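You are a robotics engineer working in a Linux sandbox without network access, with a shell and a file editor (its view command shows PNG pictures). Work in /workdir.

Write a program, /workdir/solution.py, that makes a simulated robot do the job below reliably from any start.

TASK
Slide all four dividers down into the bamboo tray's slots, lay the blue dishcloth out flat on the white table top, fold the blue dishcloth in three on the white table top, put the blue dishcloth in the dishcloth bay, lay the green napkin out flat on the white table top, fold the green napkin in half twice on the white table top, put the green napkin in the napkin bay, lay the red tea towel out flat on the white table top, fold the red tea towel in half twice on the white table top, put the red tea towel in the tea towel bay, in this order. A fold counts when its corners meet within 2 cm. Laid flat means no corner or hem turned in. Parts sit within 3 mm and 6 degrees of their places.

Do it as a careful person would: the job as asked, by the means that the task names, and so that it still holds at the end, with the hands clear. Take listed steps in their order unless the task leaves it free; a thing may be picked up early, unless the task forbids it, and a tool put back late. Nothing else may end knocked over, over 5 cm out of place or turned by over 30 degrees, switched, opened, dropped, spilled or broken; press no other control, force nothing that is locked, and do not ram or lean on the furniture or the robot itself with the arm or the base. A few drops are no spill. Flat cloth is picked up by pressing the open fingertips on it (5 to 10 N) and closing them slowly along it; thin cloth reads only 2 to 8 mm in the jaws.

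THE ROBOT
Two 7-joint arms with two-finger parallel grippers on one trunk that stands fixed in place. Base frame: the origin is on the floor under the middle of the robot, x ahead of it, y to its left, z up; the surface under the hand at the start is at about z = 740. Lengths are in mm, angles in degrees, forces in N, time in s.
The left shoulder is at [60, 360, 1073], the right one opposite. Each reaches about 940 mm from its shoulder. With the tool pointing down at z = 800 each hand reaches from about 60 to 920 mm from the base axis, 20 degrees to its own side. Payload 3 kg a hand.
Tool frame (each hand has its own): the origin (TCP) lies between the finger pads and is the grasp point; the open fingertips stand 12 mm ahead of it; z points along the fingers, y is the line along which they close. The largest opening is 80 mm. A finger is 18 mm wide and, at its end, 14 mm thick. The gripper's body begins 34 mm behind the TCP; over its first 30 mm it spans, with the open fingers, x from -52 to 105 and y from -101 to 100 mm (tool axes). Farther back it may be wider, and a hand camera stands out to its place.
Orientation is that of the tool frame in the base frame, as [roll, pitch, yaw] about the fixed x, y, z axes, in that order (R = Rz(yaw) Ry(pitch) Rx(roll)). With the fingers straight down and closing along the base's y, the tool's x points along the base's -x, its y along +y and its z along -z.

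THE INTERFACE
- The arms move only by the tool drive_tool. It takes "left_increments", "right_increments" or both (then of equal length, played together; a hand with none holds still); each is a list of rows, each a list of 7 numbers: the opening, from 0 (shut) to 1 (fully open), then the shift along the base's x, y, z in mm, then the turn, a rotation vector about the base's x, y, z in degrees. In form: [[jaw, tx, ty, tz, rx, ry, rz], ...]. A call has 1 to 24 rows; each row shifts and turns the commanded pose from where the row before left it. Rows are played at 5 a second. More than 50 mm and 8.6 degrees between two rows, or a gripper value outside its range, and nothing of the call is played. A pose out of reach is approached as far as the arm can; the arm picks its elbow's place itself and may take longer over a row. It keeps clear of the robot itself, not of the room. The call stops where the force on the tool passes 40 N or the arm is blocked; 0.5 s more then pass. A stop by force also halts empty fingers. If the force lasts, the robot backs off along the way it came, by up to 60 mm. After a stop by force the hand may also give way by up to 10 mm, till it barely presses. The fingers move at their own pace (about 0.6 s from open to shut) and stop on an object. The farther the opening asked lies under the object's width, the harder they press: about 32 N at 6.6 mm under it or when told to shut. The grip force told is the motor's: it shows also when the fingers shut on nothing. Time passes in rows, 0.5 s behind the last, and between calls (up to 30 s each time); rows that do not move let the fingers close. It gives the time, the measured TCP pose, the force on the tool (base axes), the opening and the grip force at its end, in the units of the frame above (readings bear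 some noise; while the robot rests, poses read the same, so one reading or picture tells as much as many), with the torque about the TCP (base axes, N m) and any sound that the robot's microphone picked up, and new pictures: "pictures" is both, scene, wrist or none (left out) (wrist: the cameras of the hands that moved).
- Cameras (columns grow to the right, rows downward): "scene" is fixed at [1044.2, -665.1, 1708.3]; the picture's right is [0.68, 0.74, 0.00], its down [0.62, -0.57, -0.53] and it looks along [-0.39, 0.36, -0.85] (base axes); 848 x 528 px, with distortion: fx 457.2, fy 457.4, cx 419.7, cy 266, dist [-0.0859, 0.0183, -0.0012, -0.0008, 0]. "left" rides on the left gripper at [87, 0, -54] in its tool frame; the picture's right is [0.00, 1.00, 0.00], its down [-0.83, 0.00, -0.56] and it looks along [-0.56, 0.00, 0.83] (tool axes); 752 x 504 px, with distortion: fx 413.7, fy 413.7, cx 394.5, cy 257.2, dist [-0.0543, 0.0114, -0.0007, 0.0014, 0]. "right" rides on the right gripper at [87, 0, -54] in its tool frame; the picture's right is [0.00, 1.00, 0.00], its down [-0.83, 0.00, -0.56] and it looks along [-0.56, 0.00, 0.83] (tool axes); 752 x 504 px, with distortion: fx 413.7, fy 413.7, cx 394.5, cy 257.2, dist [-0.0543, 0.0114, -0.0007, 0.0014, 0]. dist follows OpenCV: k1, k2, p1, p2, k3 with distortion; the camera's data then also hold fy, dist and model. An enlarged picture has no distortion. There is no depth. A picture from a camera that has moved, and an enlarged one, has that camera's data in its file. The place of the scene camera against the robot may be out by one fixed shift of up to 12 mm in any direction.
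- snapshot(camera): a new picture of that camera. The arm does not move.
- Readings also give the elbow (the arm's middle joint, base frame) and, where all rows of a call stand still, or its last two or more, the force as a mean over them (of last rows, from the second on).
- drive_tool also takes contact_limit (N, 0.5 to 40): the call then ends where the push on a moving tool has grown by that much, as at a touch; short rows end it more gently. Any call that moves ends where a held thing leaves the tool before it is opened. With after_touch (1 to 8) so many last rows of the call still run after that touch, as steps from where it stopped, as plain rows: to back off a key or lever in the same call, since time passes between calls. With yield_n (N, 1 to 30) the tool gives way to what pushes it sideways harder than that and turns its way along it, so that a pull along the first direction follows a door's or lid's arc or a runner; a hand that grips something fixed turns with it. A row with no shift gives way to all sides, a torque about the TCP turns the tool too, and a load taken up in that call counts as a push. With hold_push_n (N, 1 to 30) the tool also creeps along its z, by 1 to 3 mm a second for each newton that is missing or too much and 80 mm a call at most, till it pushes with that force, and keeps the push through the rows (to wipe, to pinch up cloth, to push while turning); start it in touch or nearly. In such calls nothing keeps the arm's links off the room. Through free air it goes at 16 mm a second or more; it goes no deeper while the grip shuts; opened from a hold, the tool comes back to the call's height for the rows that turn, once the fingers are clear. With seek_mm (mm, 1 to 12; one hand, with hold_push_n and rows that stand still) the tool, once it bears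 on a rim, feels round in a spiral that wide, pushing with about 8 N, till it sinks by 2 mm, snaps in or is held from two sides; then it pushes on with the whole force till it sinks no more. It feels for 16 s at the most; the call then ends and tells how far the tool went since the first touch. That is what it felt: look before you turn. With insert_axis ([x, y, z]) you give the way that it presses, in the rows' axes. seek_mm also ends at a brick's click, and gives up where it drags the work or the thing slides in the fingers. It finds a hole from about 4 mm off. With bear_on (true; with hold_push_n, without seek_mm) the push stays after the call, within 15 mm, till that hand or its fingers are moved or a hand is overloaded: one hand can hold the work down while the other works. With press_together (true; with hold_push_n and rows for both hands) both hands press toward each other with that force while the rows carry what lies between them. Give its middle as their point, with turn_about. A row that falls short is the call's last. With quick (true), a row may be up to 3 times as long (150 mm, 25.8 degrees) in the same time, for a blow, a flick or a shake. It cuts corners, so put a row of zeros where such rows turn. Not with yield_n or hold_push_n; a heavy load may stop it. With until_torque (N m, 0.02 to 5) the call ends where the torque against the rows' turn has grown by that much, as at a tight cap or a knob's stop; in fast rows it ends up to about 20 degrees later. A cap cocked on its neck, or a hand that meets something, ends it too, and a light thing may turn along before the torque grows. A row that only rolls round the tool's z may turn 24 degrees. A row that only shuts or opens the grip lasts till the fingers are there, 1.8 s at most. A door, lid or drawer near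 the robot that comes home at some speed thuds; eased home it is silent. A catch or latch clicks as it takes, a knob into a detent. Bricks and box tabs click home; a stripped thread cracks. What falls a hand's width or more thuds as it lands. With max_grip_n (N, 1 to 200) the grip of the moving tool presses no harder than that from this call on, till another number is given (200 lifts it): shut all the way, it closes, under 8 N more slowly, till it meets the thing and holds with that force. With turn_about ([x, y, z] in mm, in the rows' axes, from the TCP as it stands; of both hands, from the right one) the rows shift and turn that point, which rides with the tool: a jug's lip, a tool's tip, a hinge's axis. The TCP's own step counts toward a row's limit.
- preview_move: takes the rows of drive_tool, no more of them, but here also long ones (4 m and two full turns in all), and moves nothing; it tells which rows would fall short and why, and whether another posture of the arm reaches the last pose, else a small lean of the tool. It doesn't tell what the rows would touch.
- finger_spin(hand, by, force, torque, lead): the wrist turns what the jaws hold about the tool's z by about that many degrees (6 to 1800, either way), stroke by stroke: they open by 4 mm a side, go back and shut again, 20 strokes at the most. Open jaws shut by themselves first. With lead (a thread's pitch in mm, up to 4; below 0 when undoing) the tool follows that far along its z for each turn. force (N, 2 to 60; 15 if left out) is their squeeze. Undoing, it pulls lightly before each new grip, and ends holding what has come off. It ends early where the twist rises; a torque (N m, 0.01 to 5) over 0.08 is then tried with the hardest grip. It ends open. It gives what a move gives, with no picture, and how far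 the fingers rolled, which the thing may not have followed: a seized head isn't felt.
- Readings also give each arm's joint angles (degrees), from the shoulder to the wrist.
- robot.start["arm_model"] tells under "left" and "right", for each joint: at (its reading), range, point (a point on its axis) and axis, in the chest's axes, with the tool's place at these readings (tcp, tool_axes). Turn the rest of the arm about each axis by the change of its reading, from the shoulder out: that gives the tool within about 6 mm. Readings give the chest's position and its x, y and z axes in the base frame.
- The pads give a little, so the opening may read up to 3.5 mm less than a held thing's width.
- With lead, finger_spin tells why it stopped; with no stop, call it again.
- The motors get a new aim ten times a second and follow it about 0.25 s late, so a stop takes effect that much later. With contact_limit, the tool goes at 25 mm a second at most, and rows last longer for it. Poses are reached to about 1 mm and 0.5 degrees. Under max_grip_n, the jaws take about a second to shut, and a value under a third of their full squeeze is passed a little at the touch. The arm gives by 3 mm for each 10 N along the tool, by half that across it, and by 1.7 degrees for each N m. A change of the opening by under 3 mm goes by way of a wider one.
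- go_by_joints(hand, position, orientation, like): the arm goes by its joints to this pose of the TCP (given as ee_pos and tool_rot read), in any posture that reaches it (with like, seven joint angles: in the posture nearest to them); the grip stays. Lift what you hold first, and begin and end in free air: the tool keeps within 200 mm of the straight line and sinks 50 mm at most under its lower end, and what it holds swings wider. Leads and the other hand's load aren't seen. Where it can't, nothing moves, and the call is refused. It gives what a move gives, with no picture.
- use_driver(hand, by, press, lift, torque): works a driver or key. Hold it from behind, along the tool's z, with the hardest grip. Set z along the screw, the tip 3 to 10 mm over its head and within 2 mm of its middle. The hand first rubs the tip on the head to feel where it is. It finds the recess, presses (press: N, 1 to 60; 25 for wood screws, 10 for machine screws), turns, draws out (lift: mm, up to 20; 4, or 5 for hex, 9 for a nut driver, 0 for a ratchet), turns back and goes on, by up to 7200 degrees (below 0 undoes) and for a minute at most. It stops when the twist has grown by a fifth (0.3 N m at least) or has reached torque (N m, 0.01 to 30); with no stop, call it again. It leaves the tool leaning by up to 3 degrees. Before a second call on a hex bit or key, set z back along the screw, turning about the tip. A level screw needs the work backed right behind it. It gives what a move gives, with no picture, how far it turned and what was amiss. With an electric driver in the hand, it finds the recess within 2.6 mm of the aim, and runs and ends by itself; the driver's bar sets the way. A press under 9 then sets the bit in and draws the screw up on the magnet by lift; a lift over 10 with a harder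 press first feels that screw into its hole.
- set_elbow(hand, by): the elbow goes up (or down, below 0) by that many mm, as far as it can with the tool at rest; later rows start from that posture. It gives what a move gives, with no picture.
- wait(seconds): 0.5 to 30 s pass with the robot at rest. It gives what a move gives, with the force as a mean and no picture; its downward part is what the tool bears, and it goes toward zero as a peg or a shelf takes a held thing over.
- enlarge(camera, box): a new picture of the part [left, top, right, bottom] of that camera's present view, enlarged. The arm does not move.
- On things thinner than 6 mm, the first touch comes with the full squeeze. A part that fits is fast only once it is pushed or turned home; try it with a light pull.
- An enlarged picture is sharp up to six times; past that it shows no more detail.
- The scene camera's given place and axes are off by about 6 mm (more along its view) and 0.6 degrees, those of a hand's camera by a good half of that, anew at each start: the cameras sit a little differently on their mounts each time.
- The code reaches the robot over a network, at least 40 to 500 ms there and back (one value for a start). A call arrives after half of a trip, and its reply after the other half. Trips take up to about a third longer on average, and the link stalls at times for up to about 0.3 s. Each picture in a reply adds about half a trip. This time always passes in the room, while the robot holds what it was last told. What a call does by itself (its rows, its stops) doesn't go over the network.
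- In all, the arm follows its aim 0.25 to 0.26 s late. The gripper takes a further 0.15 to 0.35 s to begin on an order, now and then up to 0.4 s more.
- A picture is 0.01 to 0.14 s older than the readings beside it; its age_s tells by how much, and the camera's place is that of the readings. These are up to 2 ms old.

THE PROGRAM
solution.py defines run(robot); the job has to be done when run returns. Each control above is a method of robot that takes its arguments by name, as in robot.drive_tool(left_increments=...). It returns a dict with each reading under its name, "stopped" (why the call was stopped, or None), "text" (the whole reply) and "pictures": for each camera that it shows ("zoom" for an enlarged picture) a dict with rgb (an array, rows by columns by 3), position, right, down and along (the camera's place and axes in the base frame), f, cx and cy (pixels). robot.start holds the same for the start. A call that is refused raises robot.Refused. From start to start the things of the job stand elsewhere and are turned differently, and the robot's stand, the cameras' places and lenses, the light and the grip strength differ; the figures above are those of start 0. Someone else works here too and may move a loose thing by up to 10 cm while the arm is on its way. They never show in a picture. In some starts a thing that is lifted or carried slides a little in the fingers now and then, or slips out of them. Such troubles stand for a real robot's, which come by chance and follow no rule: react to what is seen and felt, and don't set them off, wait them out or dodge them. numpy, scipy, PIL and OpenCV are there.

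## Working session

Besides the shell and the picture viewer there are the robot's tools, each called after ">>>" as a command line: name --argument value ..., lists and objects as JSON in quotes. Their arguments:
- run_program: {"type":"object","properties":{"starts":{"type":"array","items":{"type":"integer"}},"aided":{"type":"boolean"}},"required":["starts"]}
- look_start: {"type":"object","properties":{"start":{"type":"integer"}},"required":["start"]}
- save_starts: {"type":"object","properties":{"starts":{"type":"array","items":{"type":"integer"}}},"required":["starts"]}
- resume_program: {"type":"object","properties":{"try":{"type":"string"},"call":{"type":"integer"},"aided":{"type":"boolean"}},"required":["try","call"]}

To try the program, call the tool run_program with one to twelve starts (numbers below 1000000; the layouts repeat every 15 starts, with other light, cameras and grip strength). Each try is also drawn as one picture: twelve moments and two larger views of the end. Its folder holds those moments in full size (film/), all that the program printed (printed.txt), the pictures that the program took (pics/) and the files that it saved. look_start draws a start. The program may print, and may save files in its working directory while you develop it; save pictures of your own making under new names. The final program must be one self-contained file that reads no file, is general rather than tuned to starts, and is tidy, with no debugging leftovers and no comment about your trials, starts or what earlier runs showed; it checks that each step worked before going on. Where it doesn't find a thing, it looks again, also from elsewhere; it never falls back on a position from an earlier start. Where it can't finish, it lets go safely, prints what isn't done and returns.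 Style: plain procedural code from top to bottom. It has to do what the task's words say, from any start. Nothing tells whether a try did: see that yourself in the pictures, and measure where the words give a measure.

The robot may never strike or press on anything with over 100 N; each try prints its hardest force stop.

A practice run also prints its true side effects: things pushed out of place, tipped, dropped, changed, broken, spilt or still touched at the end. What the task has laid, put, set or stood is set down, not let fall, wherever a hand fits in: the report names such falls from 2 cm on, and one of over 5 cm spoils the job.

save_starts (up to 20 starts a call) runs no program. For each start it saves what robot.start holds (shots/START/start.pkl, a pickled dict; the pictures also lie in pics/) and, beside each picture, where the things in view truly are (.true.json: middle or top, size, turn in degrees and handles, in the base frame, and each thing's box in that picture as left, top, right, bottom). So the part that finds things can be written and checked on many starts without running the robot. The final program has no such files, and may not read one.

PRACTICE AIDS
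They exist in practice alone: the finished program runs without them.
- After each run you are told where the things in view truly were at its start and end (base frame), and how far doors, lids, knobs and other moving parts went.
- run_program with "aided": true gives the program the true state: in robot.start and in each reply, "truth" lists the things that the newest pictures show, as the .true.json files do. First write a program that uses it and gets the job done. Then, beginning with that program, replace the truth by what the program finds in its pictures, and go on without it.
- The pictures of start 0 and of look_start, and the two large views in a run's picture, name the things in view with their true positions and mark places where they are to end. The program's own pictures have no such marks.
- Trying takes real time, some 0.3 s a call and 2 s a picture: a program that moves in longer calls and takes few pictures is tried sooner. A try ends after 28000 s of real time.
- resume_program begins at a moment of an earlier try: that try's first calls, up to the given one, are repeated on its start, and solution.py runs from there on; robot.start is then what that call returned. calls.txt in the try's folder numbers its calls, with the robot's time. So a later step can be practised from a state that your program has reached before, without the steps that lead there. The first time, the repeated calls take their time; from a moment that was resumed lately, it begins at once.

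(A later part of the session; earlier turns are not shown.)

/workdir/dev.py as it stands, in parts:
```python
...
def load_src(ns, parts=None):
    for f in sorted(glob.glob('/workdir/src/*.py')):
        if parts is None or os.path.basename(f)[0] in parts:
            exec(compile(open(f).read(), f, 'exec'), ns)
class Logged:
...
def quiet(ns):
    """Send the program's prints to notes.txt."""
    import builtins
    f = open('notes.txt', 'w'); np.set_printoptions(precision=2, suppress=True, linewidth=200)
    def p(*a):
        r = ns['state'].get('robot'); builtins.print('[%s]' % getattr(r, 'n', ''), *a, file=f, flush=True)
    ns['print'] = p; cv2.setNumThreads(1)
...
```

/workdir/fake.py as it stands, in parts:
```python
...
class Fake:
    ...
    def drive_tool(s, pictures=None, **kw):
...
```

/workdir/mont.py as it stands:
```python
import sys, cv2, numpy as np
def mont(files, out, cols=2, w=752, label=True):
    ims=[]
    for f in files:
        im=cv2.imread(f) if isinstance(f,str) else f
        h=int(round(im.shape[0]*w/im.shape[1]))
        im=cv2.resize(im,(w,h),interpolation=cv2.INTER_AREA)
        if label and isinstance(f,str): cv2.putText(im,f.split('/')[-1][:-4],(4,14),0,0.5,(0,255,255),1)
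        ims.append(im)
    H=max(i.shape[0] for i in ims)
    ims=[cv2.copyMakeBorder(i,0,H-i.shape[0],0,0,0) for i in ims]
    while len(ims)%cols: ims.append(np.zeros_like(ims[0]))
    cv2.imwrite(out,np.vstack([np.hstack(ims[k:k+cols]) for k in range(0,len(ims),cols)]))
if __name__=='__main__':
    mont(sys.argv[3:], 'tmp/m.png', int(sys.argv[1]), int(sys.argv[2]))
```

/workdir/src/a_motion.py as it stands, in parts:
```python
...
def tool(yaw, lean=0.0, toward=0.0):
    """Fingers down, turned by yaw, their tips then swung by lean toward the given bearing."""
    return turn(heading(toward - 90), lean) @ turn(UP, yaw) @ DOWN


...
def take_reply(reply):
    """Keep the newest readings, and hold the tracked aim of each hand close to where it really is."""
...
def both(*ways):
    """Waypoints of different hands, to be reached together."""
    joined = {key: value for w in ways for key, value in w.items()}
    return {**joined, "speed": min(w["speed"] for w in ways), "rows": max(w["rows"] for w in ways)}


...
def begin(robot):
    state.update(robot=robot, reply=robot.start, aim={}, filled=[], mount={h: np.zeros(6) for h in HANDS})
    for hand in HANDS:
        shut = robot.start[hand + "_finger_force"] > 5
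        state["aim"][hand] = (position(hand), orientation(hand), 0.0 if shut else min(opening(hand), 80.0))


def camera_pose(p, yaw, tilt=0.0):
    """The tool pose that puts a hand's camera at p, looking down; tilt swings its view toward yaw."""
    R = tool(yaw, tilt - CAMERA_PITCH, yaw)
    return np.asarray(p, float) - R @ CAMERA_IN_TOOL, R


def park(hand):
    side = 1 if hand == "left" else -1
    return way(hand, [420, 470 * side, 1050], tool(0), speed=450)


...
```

View /workdir/tmp/m.png

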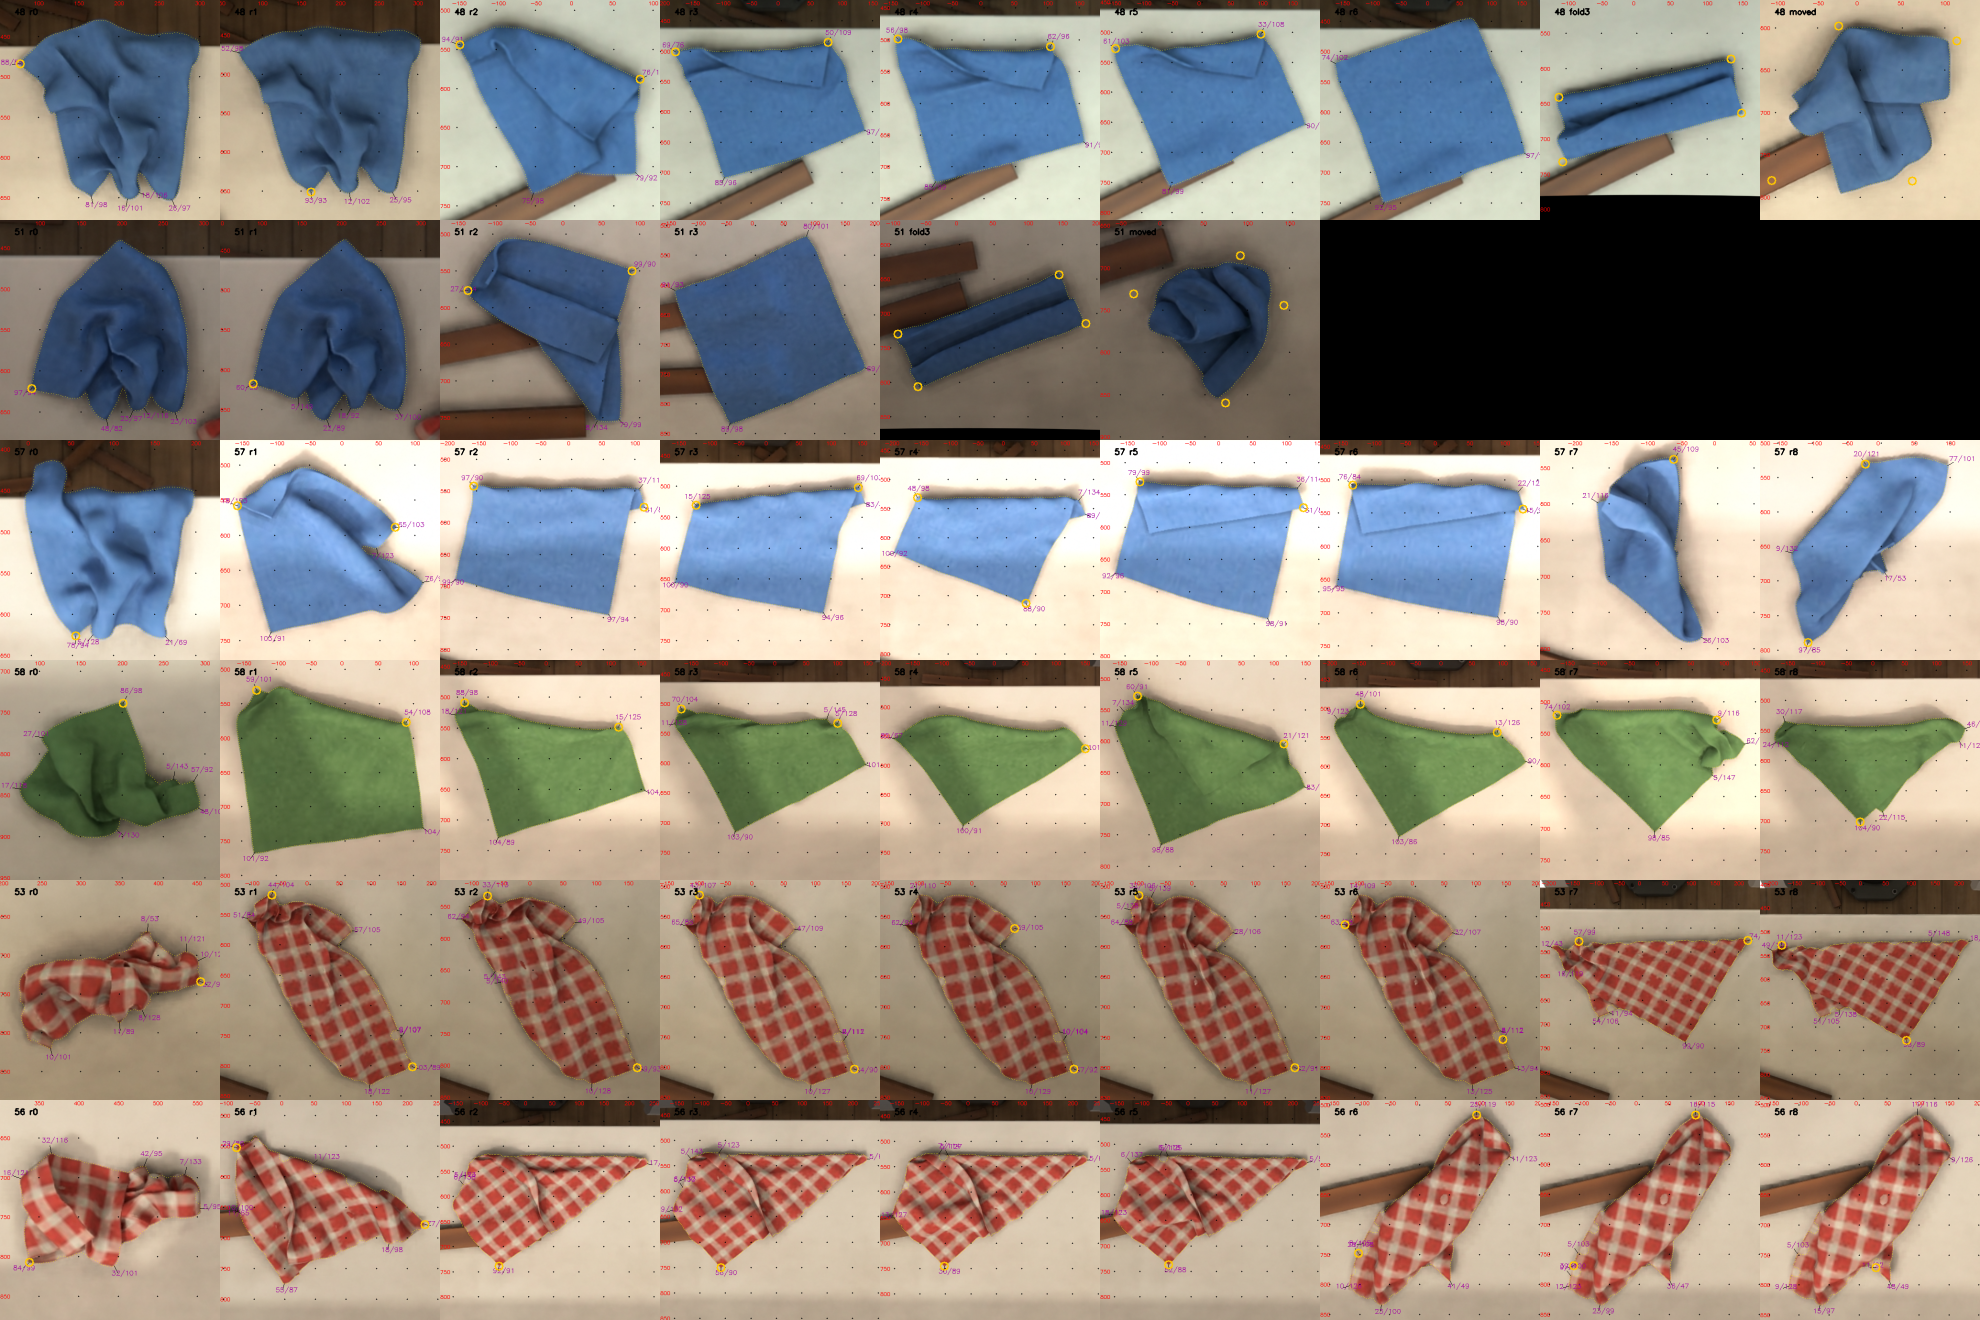

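```bash
cd /workdir && ls runs/013_start48/pics | grep -v json | tail -22 | tr '\n' ' '; python3 mont.py 4 500 $(ls runs/013_start48/pics/*.png | grep -v scene | tail -18 | head -16)
```

```text
106_left.png 106_right.png 107_left.png 107_right.png 109_left.png 109_right.png 109_scene.png 110_left.png 110_right.png 110_scene.png 112_left.png 112_right.png 113_left.png 113_right.png 117_right.png 118_right.png 119_left.png 119_right.png 119_scene.png 123_right.png 124_left.png 124_right.png 
```

View /workdir/tmp/m.png

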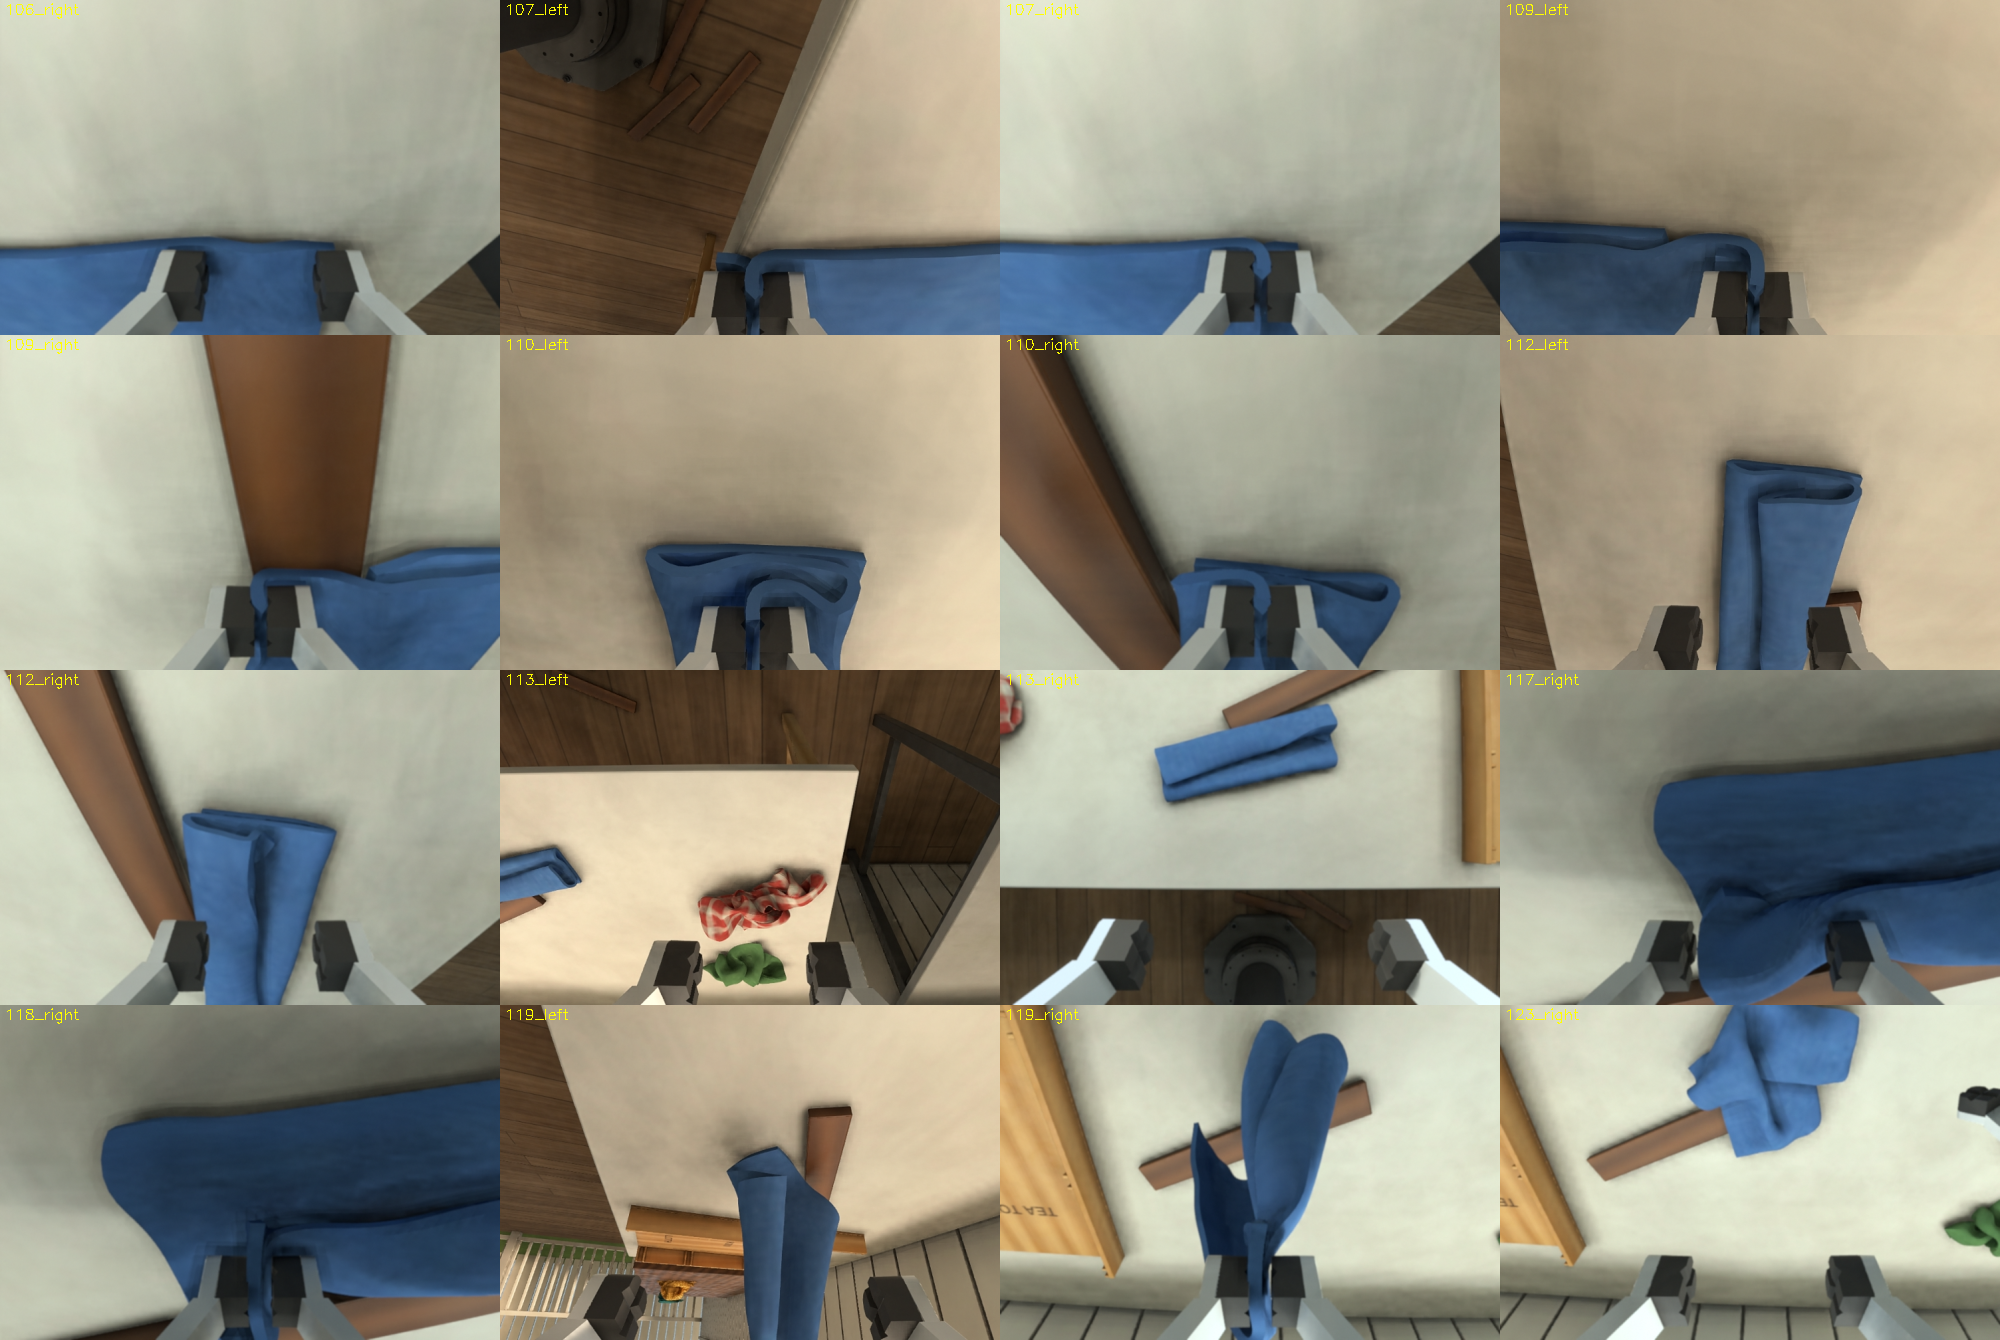

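```bash
cd /workdir && sed -n '32,36p' runs/013_start53/calls.log | cut -c1-330; sed -n '74,78p' runs/013_start56/calls.log | cut -c1-330
```

```text
32 real 363 sim 127.3 drive_tool rows 7 {'quick': True} | l [804.6, 140.0, 843.7] [180.0, -0.1, 14.6] f [-0.1, 0.2, 0.0] w 48.0 | r [549.9, -65.5, 844.8] [-179.8, 0.0, -90.8] f [1.1, 0.4, 1.0] w 48.0
33 real 365 sim 128.7 drive_tool rows 4 {} | l [805.0, 140.9, 810.8] [180.0, -0.1, 14.6] f [0.9, -0.5, 0.0] w 48.0 | r [550.8, -66.1, 784.6] [-179.8, 0.0, -90.7] f [0.2, 0.4, 0.9] w 48.0
34 real 368 sim 130.4 drive_tool rows 5 {'hold_push_n': 7} | l [804.7, 142.2, 796.1] [180.0, -0.1, 14.6] f [0.0, 0.08, -0.15] w 48.0 | r [550.5, -65.6, 770.6] [-179.7, 0.0, -90.8] f [0.16, 0.07, -0.05] w 48.0
35 real 380 sim 133.2 drive_tool rows 3 {'hold_push_n': 7} | l [804.3, 143.6, 787.8] [180.0, -0.1, 14.6] f [-0.14, 0.08, 0.27] w 0.0 | r [551.1, -65.5, 756.4] [-179.7, 0.1, -90.8] f [0.31, 0.1, 4.88] w 2.7
36 real 388 sim 135.7 drive_tool rows 1 {} | l [804.4, 143.7, 787.8] [180.0, -0.1, 14.6] f [-0.16, -0.09, 0.08] w 48.0 | r [551.1, -65.5, 757.0] [-179.7, 0.1, -90.8] f [-0.32, 0.0, 0.9] w 48.3
74 real 787 sim 221.4 drive_tool rows 14 {'pictures': 'wrist', 'quick': True} | l [526.0, 39.4, 1126.4] [-179.9, -34.1, -0.2] f [-0.6, 0.4, -0.5] w 79.9 | r [418.4, -469.6, 1048.6] [179.6, 0.1, 179.8] f [-0.1, 0.5, 0.8] w 47.7
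75 real 794 sim 225.8 drive_tool rows 11 {'quick': True} | l [535.9, 110.1, 844.6] [-180.0, 0.1, 139.8] f [-0.6, 0.0, 1.0] w 37.8 | r [771.5, -84.2, 846.1] [179.9, 0.1, -40.6] f [0.1, -0.4, 0.4] w 37.6
76 real 797 sim 227.0 drive_tool rows 4 {} | l [536.7, 109.4, 785.3] [179.9, 0.1, 139.7] f [-0.8, -0.2, -0.5] w 37.8 | r [771.1, -85.7, 816.1] [179.9, 0.1, -40.6] f [0.1, -0.2, 0.6] w 37.6
77 real 802 sim 228.6 drive_tool rows 5 {'hold_push_n': 7} | l [536.6, 109.3, 772.7] [-180.0, 0.1, 139.7] f [-0.05, 0.06, -0.03] w 37.8 | r [770.8, -86.7, 801.1] [179.9, 0.1, -40.6] f [0.51, -0.06, 0.1] w 37.6
78 real 813 sim 230.7 drive_tool rows 3 {'hold_push_n': 7} | l [536.7, 109.6, 766.5] [179.9, 0.1, 139.7] f [-0.13, -0.11, 0.21] w 0.0 | r [771.0, -87.1, 794.0] [179.9, 0.1, -40.6] f [-0.11, -0.06, -0.03] w 0.2
```

```bash
cd /workdir && cp solution.py exp3.py && cat > solution.py <<'EOF'
import sys, time, os, traceback
sys.path.insert(0, '/workdir')
import dev
dev.load_src(globals()); dev.quiet(globals())
def run(robot):
    robot = dev.Logged(robot); begin(robot)
    go(both(way('left', *camera_pose([600, 40, 1220], -180), 80, speed=450), park('right')))
    for L, R, yl, yr in (([804.6, 140, 844], [550, -65, 845], -165.4, 89.2), ([536, 110, 845], [771.5, -85, 845], -40.2, 139.4)):
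        go(both(way('left', np.array(L), tool(yl), 48, speed=450), way('right', np.array(R), tool(yr), 48, speed=450)))
        print(state['reply']['text'])
        rows = [[0.6, 0, 0, -30, 0, 0, 0]] * 2 + [[0.6, 0, 0, -5, 0, 0, 0]]
        print(robot.r.preview_move(left_increments=rows, right_increments=rows)['text'])
        print(robot.r.preview_move(left_increments=rows)['text'])
        print(robot.r.preview_move(right_increments=rows)['text'])
        r = take_reply(robot.drive_tool(left_increments=rows, right_increments=rows)); print(r['text'])
        go(both(way('left', np.array(L) + 50 * UP), way('right', np.array(R) + 50 * UP)))
        go(both(way('left', *camera_pose([600, 40, 1220], -180), 80, speed=450), park('right')))
EOF
```

```text
(no output)
```

>>> run_program --starts '[53]'

```text
start 53: the program ran to its end; ended at 23 s after 15 calls; force stops 0; side effects: none; picture: runs/014_start53/film.png
truly, at the start (base frame, mm): tray divider middle [537.0, -195.0, 760.0], turned -102.0 degrees; tray divider middle [627.0, -202.0, 760.0], turned -96.0 degrees; tray divider middle [675.0, -210.0, 760.0], turned -90.0 degrees; tray divider middle [869.0, -225.0, 760.0], turned -109.0 degrees; blue dishcloth middle [570.0, 102.0, 756.0]; white table top top [820.0, -200.0, 740.0], turned -90.0 degrees; dishcloth bay top [575.0, -555.0, 745.0], turned -90.0 degrees; green napkin middle [791.0, 94.0, 757.0]; napkin bay top [725.0, -555.0, 745.0], turned -90.0 degrees; red tea towel middle [736.0, 334.0, 761.0]; tea towel bay top [902.0, -555.0, 745.0], turned -90.0 degrees
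truly, at the end (base frame, mm): tray divider middle [537.0, -195.0, 760.0], turned -102.0 degrees; tray divider middle [627.0, -202.0, 760.0], turned -96.0 degrees; tray divider middle [675.0, -210.0, 760.0], turned -90.0 degrees; tray divider middle [869.0, -225.0, 760.0], turned -109.0 degrees; blue dishcloth middle [570.0, 102.0, 755.0]; white table top top [820.0, -200.0, 740.0], turned -90.0 degrees; dishcloth bay top [575.0, -555.0, 745.0], turned -90.0 degrees; green napkin middle [790.0, 93.0, 756.0]; napkin bay top [725.0, -555.0, 745.0], turned -90.0 degrees; red tea towel middle [736.0, 334.0, 761.0]; tea towel bay top [902.0, -555.0, 745.0], turned -90.0 degrees
```

```bash
cd /workdir && grep -v "torque\|finger_force\|chest\|_force\|grip_w" runs/014*/notes.txt | cut -c1-420
```

```text
[2] time: 6.4
left_ee_pos: [805.0, 139.4, 845.5]
left_tool_rot: [-179.9, 0.3, 14.4]
left_joint angles: [10.9, 59.5, 9.6, 59.5, -9.2, 61.9, -145.4]
left_elbow: [367.3, 287.8, 1163.2]
right_ee_pos: [549.6, -63.2, 842.6]
right_tool_rot: [-180.0, 0.0, -90.8]
right_joint angles: [22.5, 24.8, 8.5, 122.4, -6.5, 33.3, -53.5]
right_elbow: [246.2, -271.4, 1326.8]
left joints allow a turn about the tool's z of: [70.0, -280.0]
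right joints allow a turn about the tool's z of: [210.0, -190.0]
[2] every row is in reach
[2] every row is in reach
[2] every row is in reach
[3] time: 9.2
left_ee_pos: [805.9, 139.7, 778.1]
left_tool_rot: [-179.9, 0.3, 14.4]
left_joint angles: [11.2, 67.0, 9.3, 56.0, -10.0, 58.0, -145.4]
left_elbow: [373.5, 284.6, 1120.8]
right_ee_pos: [549.7, -63.8, 779.4]
right_tool_rot: [-180.0, 0.0, -90.8]
right_joint angles: [23.4, 33.1, 7.1, 120.8, -8.7, 26.6, -52.0]
right_elbow: [276.1, -255.4, 1296.1]
left joints allow a turn about the tool's z of: [70.0, -280.0]
right joints allow a turn about the tool's z of: [210.0, -190.0]
[6] time: 15.9
left_ee_pos: [537.6, 114.0, 845.0]
left_tool_rot: [-179.7, 0.2, 139.9]
left_joint angles: [20.8, 19.9, 6.1, 130.0, -3.6, 30.0, -10.4]
left_elbow: [230.4, 286.6, 1338.9]
right_ee_pos: [771.1, -86.5, 847.1]
right_tool_rot: [179.8, -0.1, -40.7]
right_joint angles: [13.8, 55.1, 11.1, 67.6, -10.9, 58.3, -113.4]
right_elbow: [352.7, -273.5, 1184.5]
left joints allow a turn about the tool's z of: [230.0, -170.0]
right joints allow a turn about the tool's z of: [250.0, -100.0]
[6] every row is in reach
[6] every row is in reach
[6] every row is in reach
[7] time: 18.1
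left_ee_pos: [536.6, 113.0, 781.2]
left_tool_rot: [-179.8, 0.2, 139.6]
left_joint angles: [21.8, 28.8, 4.9, 128.6, -5.5, 22.7, -9.3]
left_elbow: [266.8, 272.4, 1309.1]
right_ee_pos: [772.6, -86.7, 781.2]
right_tool_rot: [-179.7, -0.1, -40.7]
right_joint angles: [14.1, 62.1, 10.6, 65.0, -11.6, 53.5, -113.2]
right_elbow: [364.8, -263.1, 1148.0]
left joints allow a turn about the tool's z of: [240.0, -170.0]
right joints allow a turn about the tool's z of: [250.0, -100.0]
```

```bash
cd /workdir && ls && wc -l src/*.py *.py && cat src/a_motion.py
```

```text
__pycache__
dev.py
exp.py
exp2.py
exp3.py
fake.py
fake2.py
lib0.py
mont.py
old
old_f_handling.txt
pics
rounds.py
runs
shots
show.sh
solution.py
src
start0
t1.py
t2.py
t3.py
t4.py
t5.py
ti.sh
tmp
  172 src/a_motion.py
  111 src/b_camera.py
  238 src/c_wood.py
  332 src/d_dividers.py
  120 src/e_outline.py
  269 src/f_handling.py
  101 dev.py
   16 exp.py
   82 exp2.py
  100 exp3.py
   32 fake.py
   12 fake2.py
   78 lib0.py
   15 mont.py
    8 rounds.py
   17 solution.py
   24 t1.py
   21 t2.py
   11 t3.py
   14 t4.py
   11 t5.py
 1784 total
import math

import cv2
import numpy as np
from scipy import ndimage, optimize
from scipy.spatial.transform import Rotation

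# Lengths are in mm, angles in degrees, forces in N; places are in the robot's base frame.
HANDS = ("left", "right")
DOWN = np.diag([-1.0, 1.0, -1.0])
UP = np.array([0.0, 0.0, 1.0])
SHOULDER = {"left": np.array([60.0, 360.0, 1073.0]), "right": np.array([60.0, -360.0, 1073.0])}
CAMERA_IN_TOOL = np.array([87.0, 0.0, -54.0])
CAMERA_PITCH = 34.3
FINGERTIP = 12.0
TABLE = 740.0

state = {}


# ---------------------------------------------------------------- geometry

def unit(v):
    return np.asarray(v, float) / max(np.linalg.norm(v), 1e-9)


def heading(angle):
    return np.array([math.cos(math.radians(angle)), math.sin(math.radians(angle)), 0.0])


def bearing(v):
    return math.degrees(math.atan2(v[1], v[0]))


def wrap(angle, period=360.0):
    return (angle + period / 2) % period - period / 2


def turn(axis, angle):
    return Rotation.from_rotvec(unit(axis) * angle, degrees=True).as_matrix()


def at(p, z):
    return np.array([p[0], p[1], z], float)


def tool(yaw, lean=0.0, toward=0.0):
    """Fingers down, turned by yaw, their tips then swung by lean toward the given bearing."""
    return turn(heading(toward - 90), lean) @ turn(UP, yaw) @ DOWN


def reach_margin(hand, p, R):
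    """How much farther the arm could stretch at this tool pose."""
    flange = np.asarray(p) - 207 * R[:, 2] - SHOULDER[hand]
    along = flange @ R[:, 2]
    return 700 - math.hypot(along, np.linalg.norm(flange - along * R[:, 2]) - 88)


# ---------------------------------------------------------------- motion

def position(hand):
    return np.array(state["reply"][hand + "_ee_pos"], float)


def orientation(hand):
    return Rotation.from_euler("xyz", state["reply"][hand + "_tool_rot"], degrees=True).as_matrix()


def opening(hand):
    return state["reply"][hand + "_grip_width"]


def aim(hand):
    return state["aim"][hand]


def take_reply(reply):
    """Keep the newest readings, and hold the tracked aim of each hand close to where it really is."""
    state["reply"] = reply
    for hand in HANDS:
        p, R, jaw = aim(hand)
        miss = position(hand) - p
        twist = Rotation.from_matrix(orientation(hand) @ R.T).as_rotvec()
        gain = 1.0 if np.linalg.norm(miss) > 2.5 or np.linalg.norm(twist) > 0.02 else 0.3
        state["aim"][hand] = (p + gain * miss, Rotation.from_rotvec(gain * twist).as_matrix() @ R, jaw)
    return reply


def way(hand, p=None, R=None, jaw=None, speed=240.0, rows=1):
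    """A waypoint of one hand; what is left out stays as it is. jaw is the opening in mm."""
    return {hand: (p, R, jaw), "speed": speed, "rows": rows}


def both(*ways):
    """Waypoints of different hands, to be reached together."""
    joined = {key: value for w in ways for key, value in w.items()}
    return {**joined, "speed": min(w["speed"] for w in ways), "rows": max(w["rows"] for w in ways)}


def yaw_and_swing(hand, R):
    """An orientation as a turn about the vertical, within the wrist's range, followed by a swing of the fingers."""
    quaternion = Rotation.from_matrix(R @ DOWN).as_quat()
    middle = 40.0 if hand == "right" else -40.0
    yaw = middle + wrap(2 * bearing(quaternion[[3, 2]]) - middle)
    return np.r_[yaw, Rotation.from_matrix(R @ tool(yaw).T).as_rotvec(degrees=True)]


def go(*ways, pictures=None, **options):
    """Drive through the waypoints in as few calls as possible."""
    hands = [h for h in HANDS if any(h in w for w in ways)]
    quick = any(w["speed"] > 250 for w in ways)
    now = dict(state["aim"])
    steps = []
    for w in ways:
        legs, count = {}, w["rows"]
        for h in hands:
            goal = [now[h][i] if v is None else v for i, v in enumerate(w.get(h, (None,) * 3))]
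            legs[h] = [np.r_[p, yaw_and_swing(h, R), jaw] for p, R, jaw in (now[h], goal)]
            change = legs[h][1] - legs[h][0]
            count = max(count, math.ceil(np.linalg.norm(change[:3]) * 5 / w["speed"] - 1e-6),
                        math.ceil(1.1 * np.linalg.norm(change[3:7]) / (8.0 * max(1.0, w["speed"] / 250))))
        for k in range(count):
            rows = {}
            for h, (first, last) in legs.items():
                v = first + (last - first) * (k + 1) / count
                R = Rotation.from_rotvec(v[4:7], degrees=True).as_matrix() @ tool(v[3])
                spin = Rotation.from_matrix(R @ now[h][1].T).as_rotvec(degrees=True)
                rows[h] = [float(np.clip(v[7] / 80, 0, 1)), *map(float, v[:3] - now[h][0]), *map(float, spin)]
                now[h] = (v[:3], R, v[7])
            steps.append((rows, dict(now)))
    if quick:
        options["quick"] = True
    for first in range(0, len(steps), 24):
        part = steps[first:first + 24]
        arguments = {h + "_increments": [rows[h] for rows, _ in part] for h in hands}
        if pictures and first + 24 >= len(steps):
            arguments["pictures"] = pictures
        state["aim"] = {**state["aim"], **{h: part[-1][1][h] for h in hands}}
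        reply = take_reply(state["robot"].drive_tool(**arguments, **options))
        if reply["stopped"]:
            break
    return reply


def begin(robot):
    state.update(robot=robot, reply=robot.start, aim={}, filled=[], mount={h: np.zeros(6) for h in HANDS})
    for hand in HANDS:
        shut = robot.start[hand + "_finger_force"] > 5
        state["aim"][hand] = (position(hand), orientation(hand), 0.0 if shut else min(opening(hand), 80.0))


def camera_pose(p, yaw, tilt=0.0):
    """The tool pose that puts a hand's camera at p, looking down; tilt swings its view toward yaw."""
    R = tool(yaw, tilt - CAMERA_PITCH, yaw)
    return np.asarray(p, float) - R @ CAMERA_IN_TOOL, R


def park(hand):
    side = 1 if hand == "left" else -1
    return way(hand, [420, 470 * side, 1050], tool(0), speed=450)


def viewpoint(hand, target, height, yaw, tilts=(0, 12, 24, 34)):
    """A tool pose in reach from which the camera has the target in view, as steeply as can be."""
    inward = unit(at(SHOULDER[hand] - at(target, 0), 0))
    for shift in range(0, 600, 20):
        for tilt in tilts:
            eye = at(target, TABLE + height) - heading(yaw) * height * math.tan(math.radians(tilt)) * 0.85
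            p, R = camera_pose(eye + shift * inward, yaw, tilt)
            if reach_margin(hand, p, R) > 8:
                return p, R
    return p, R
```

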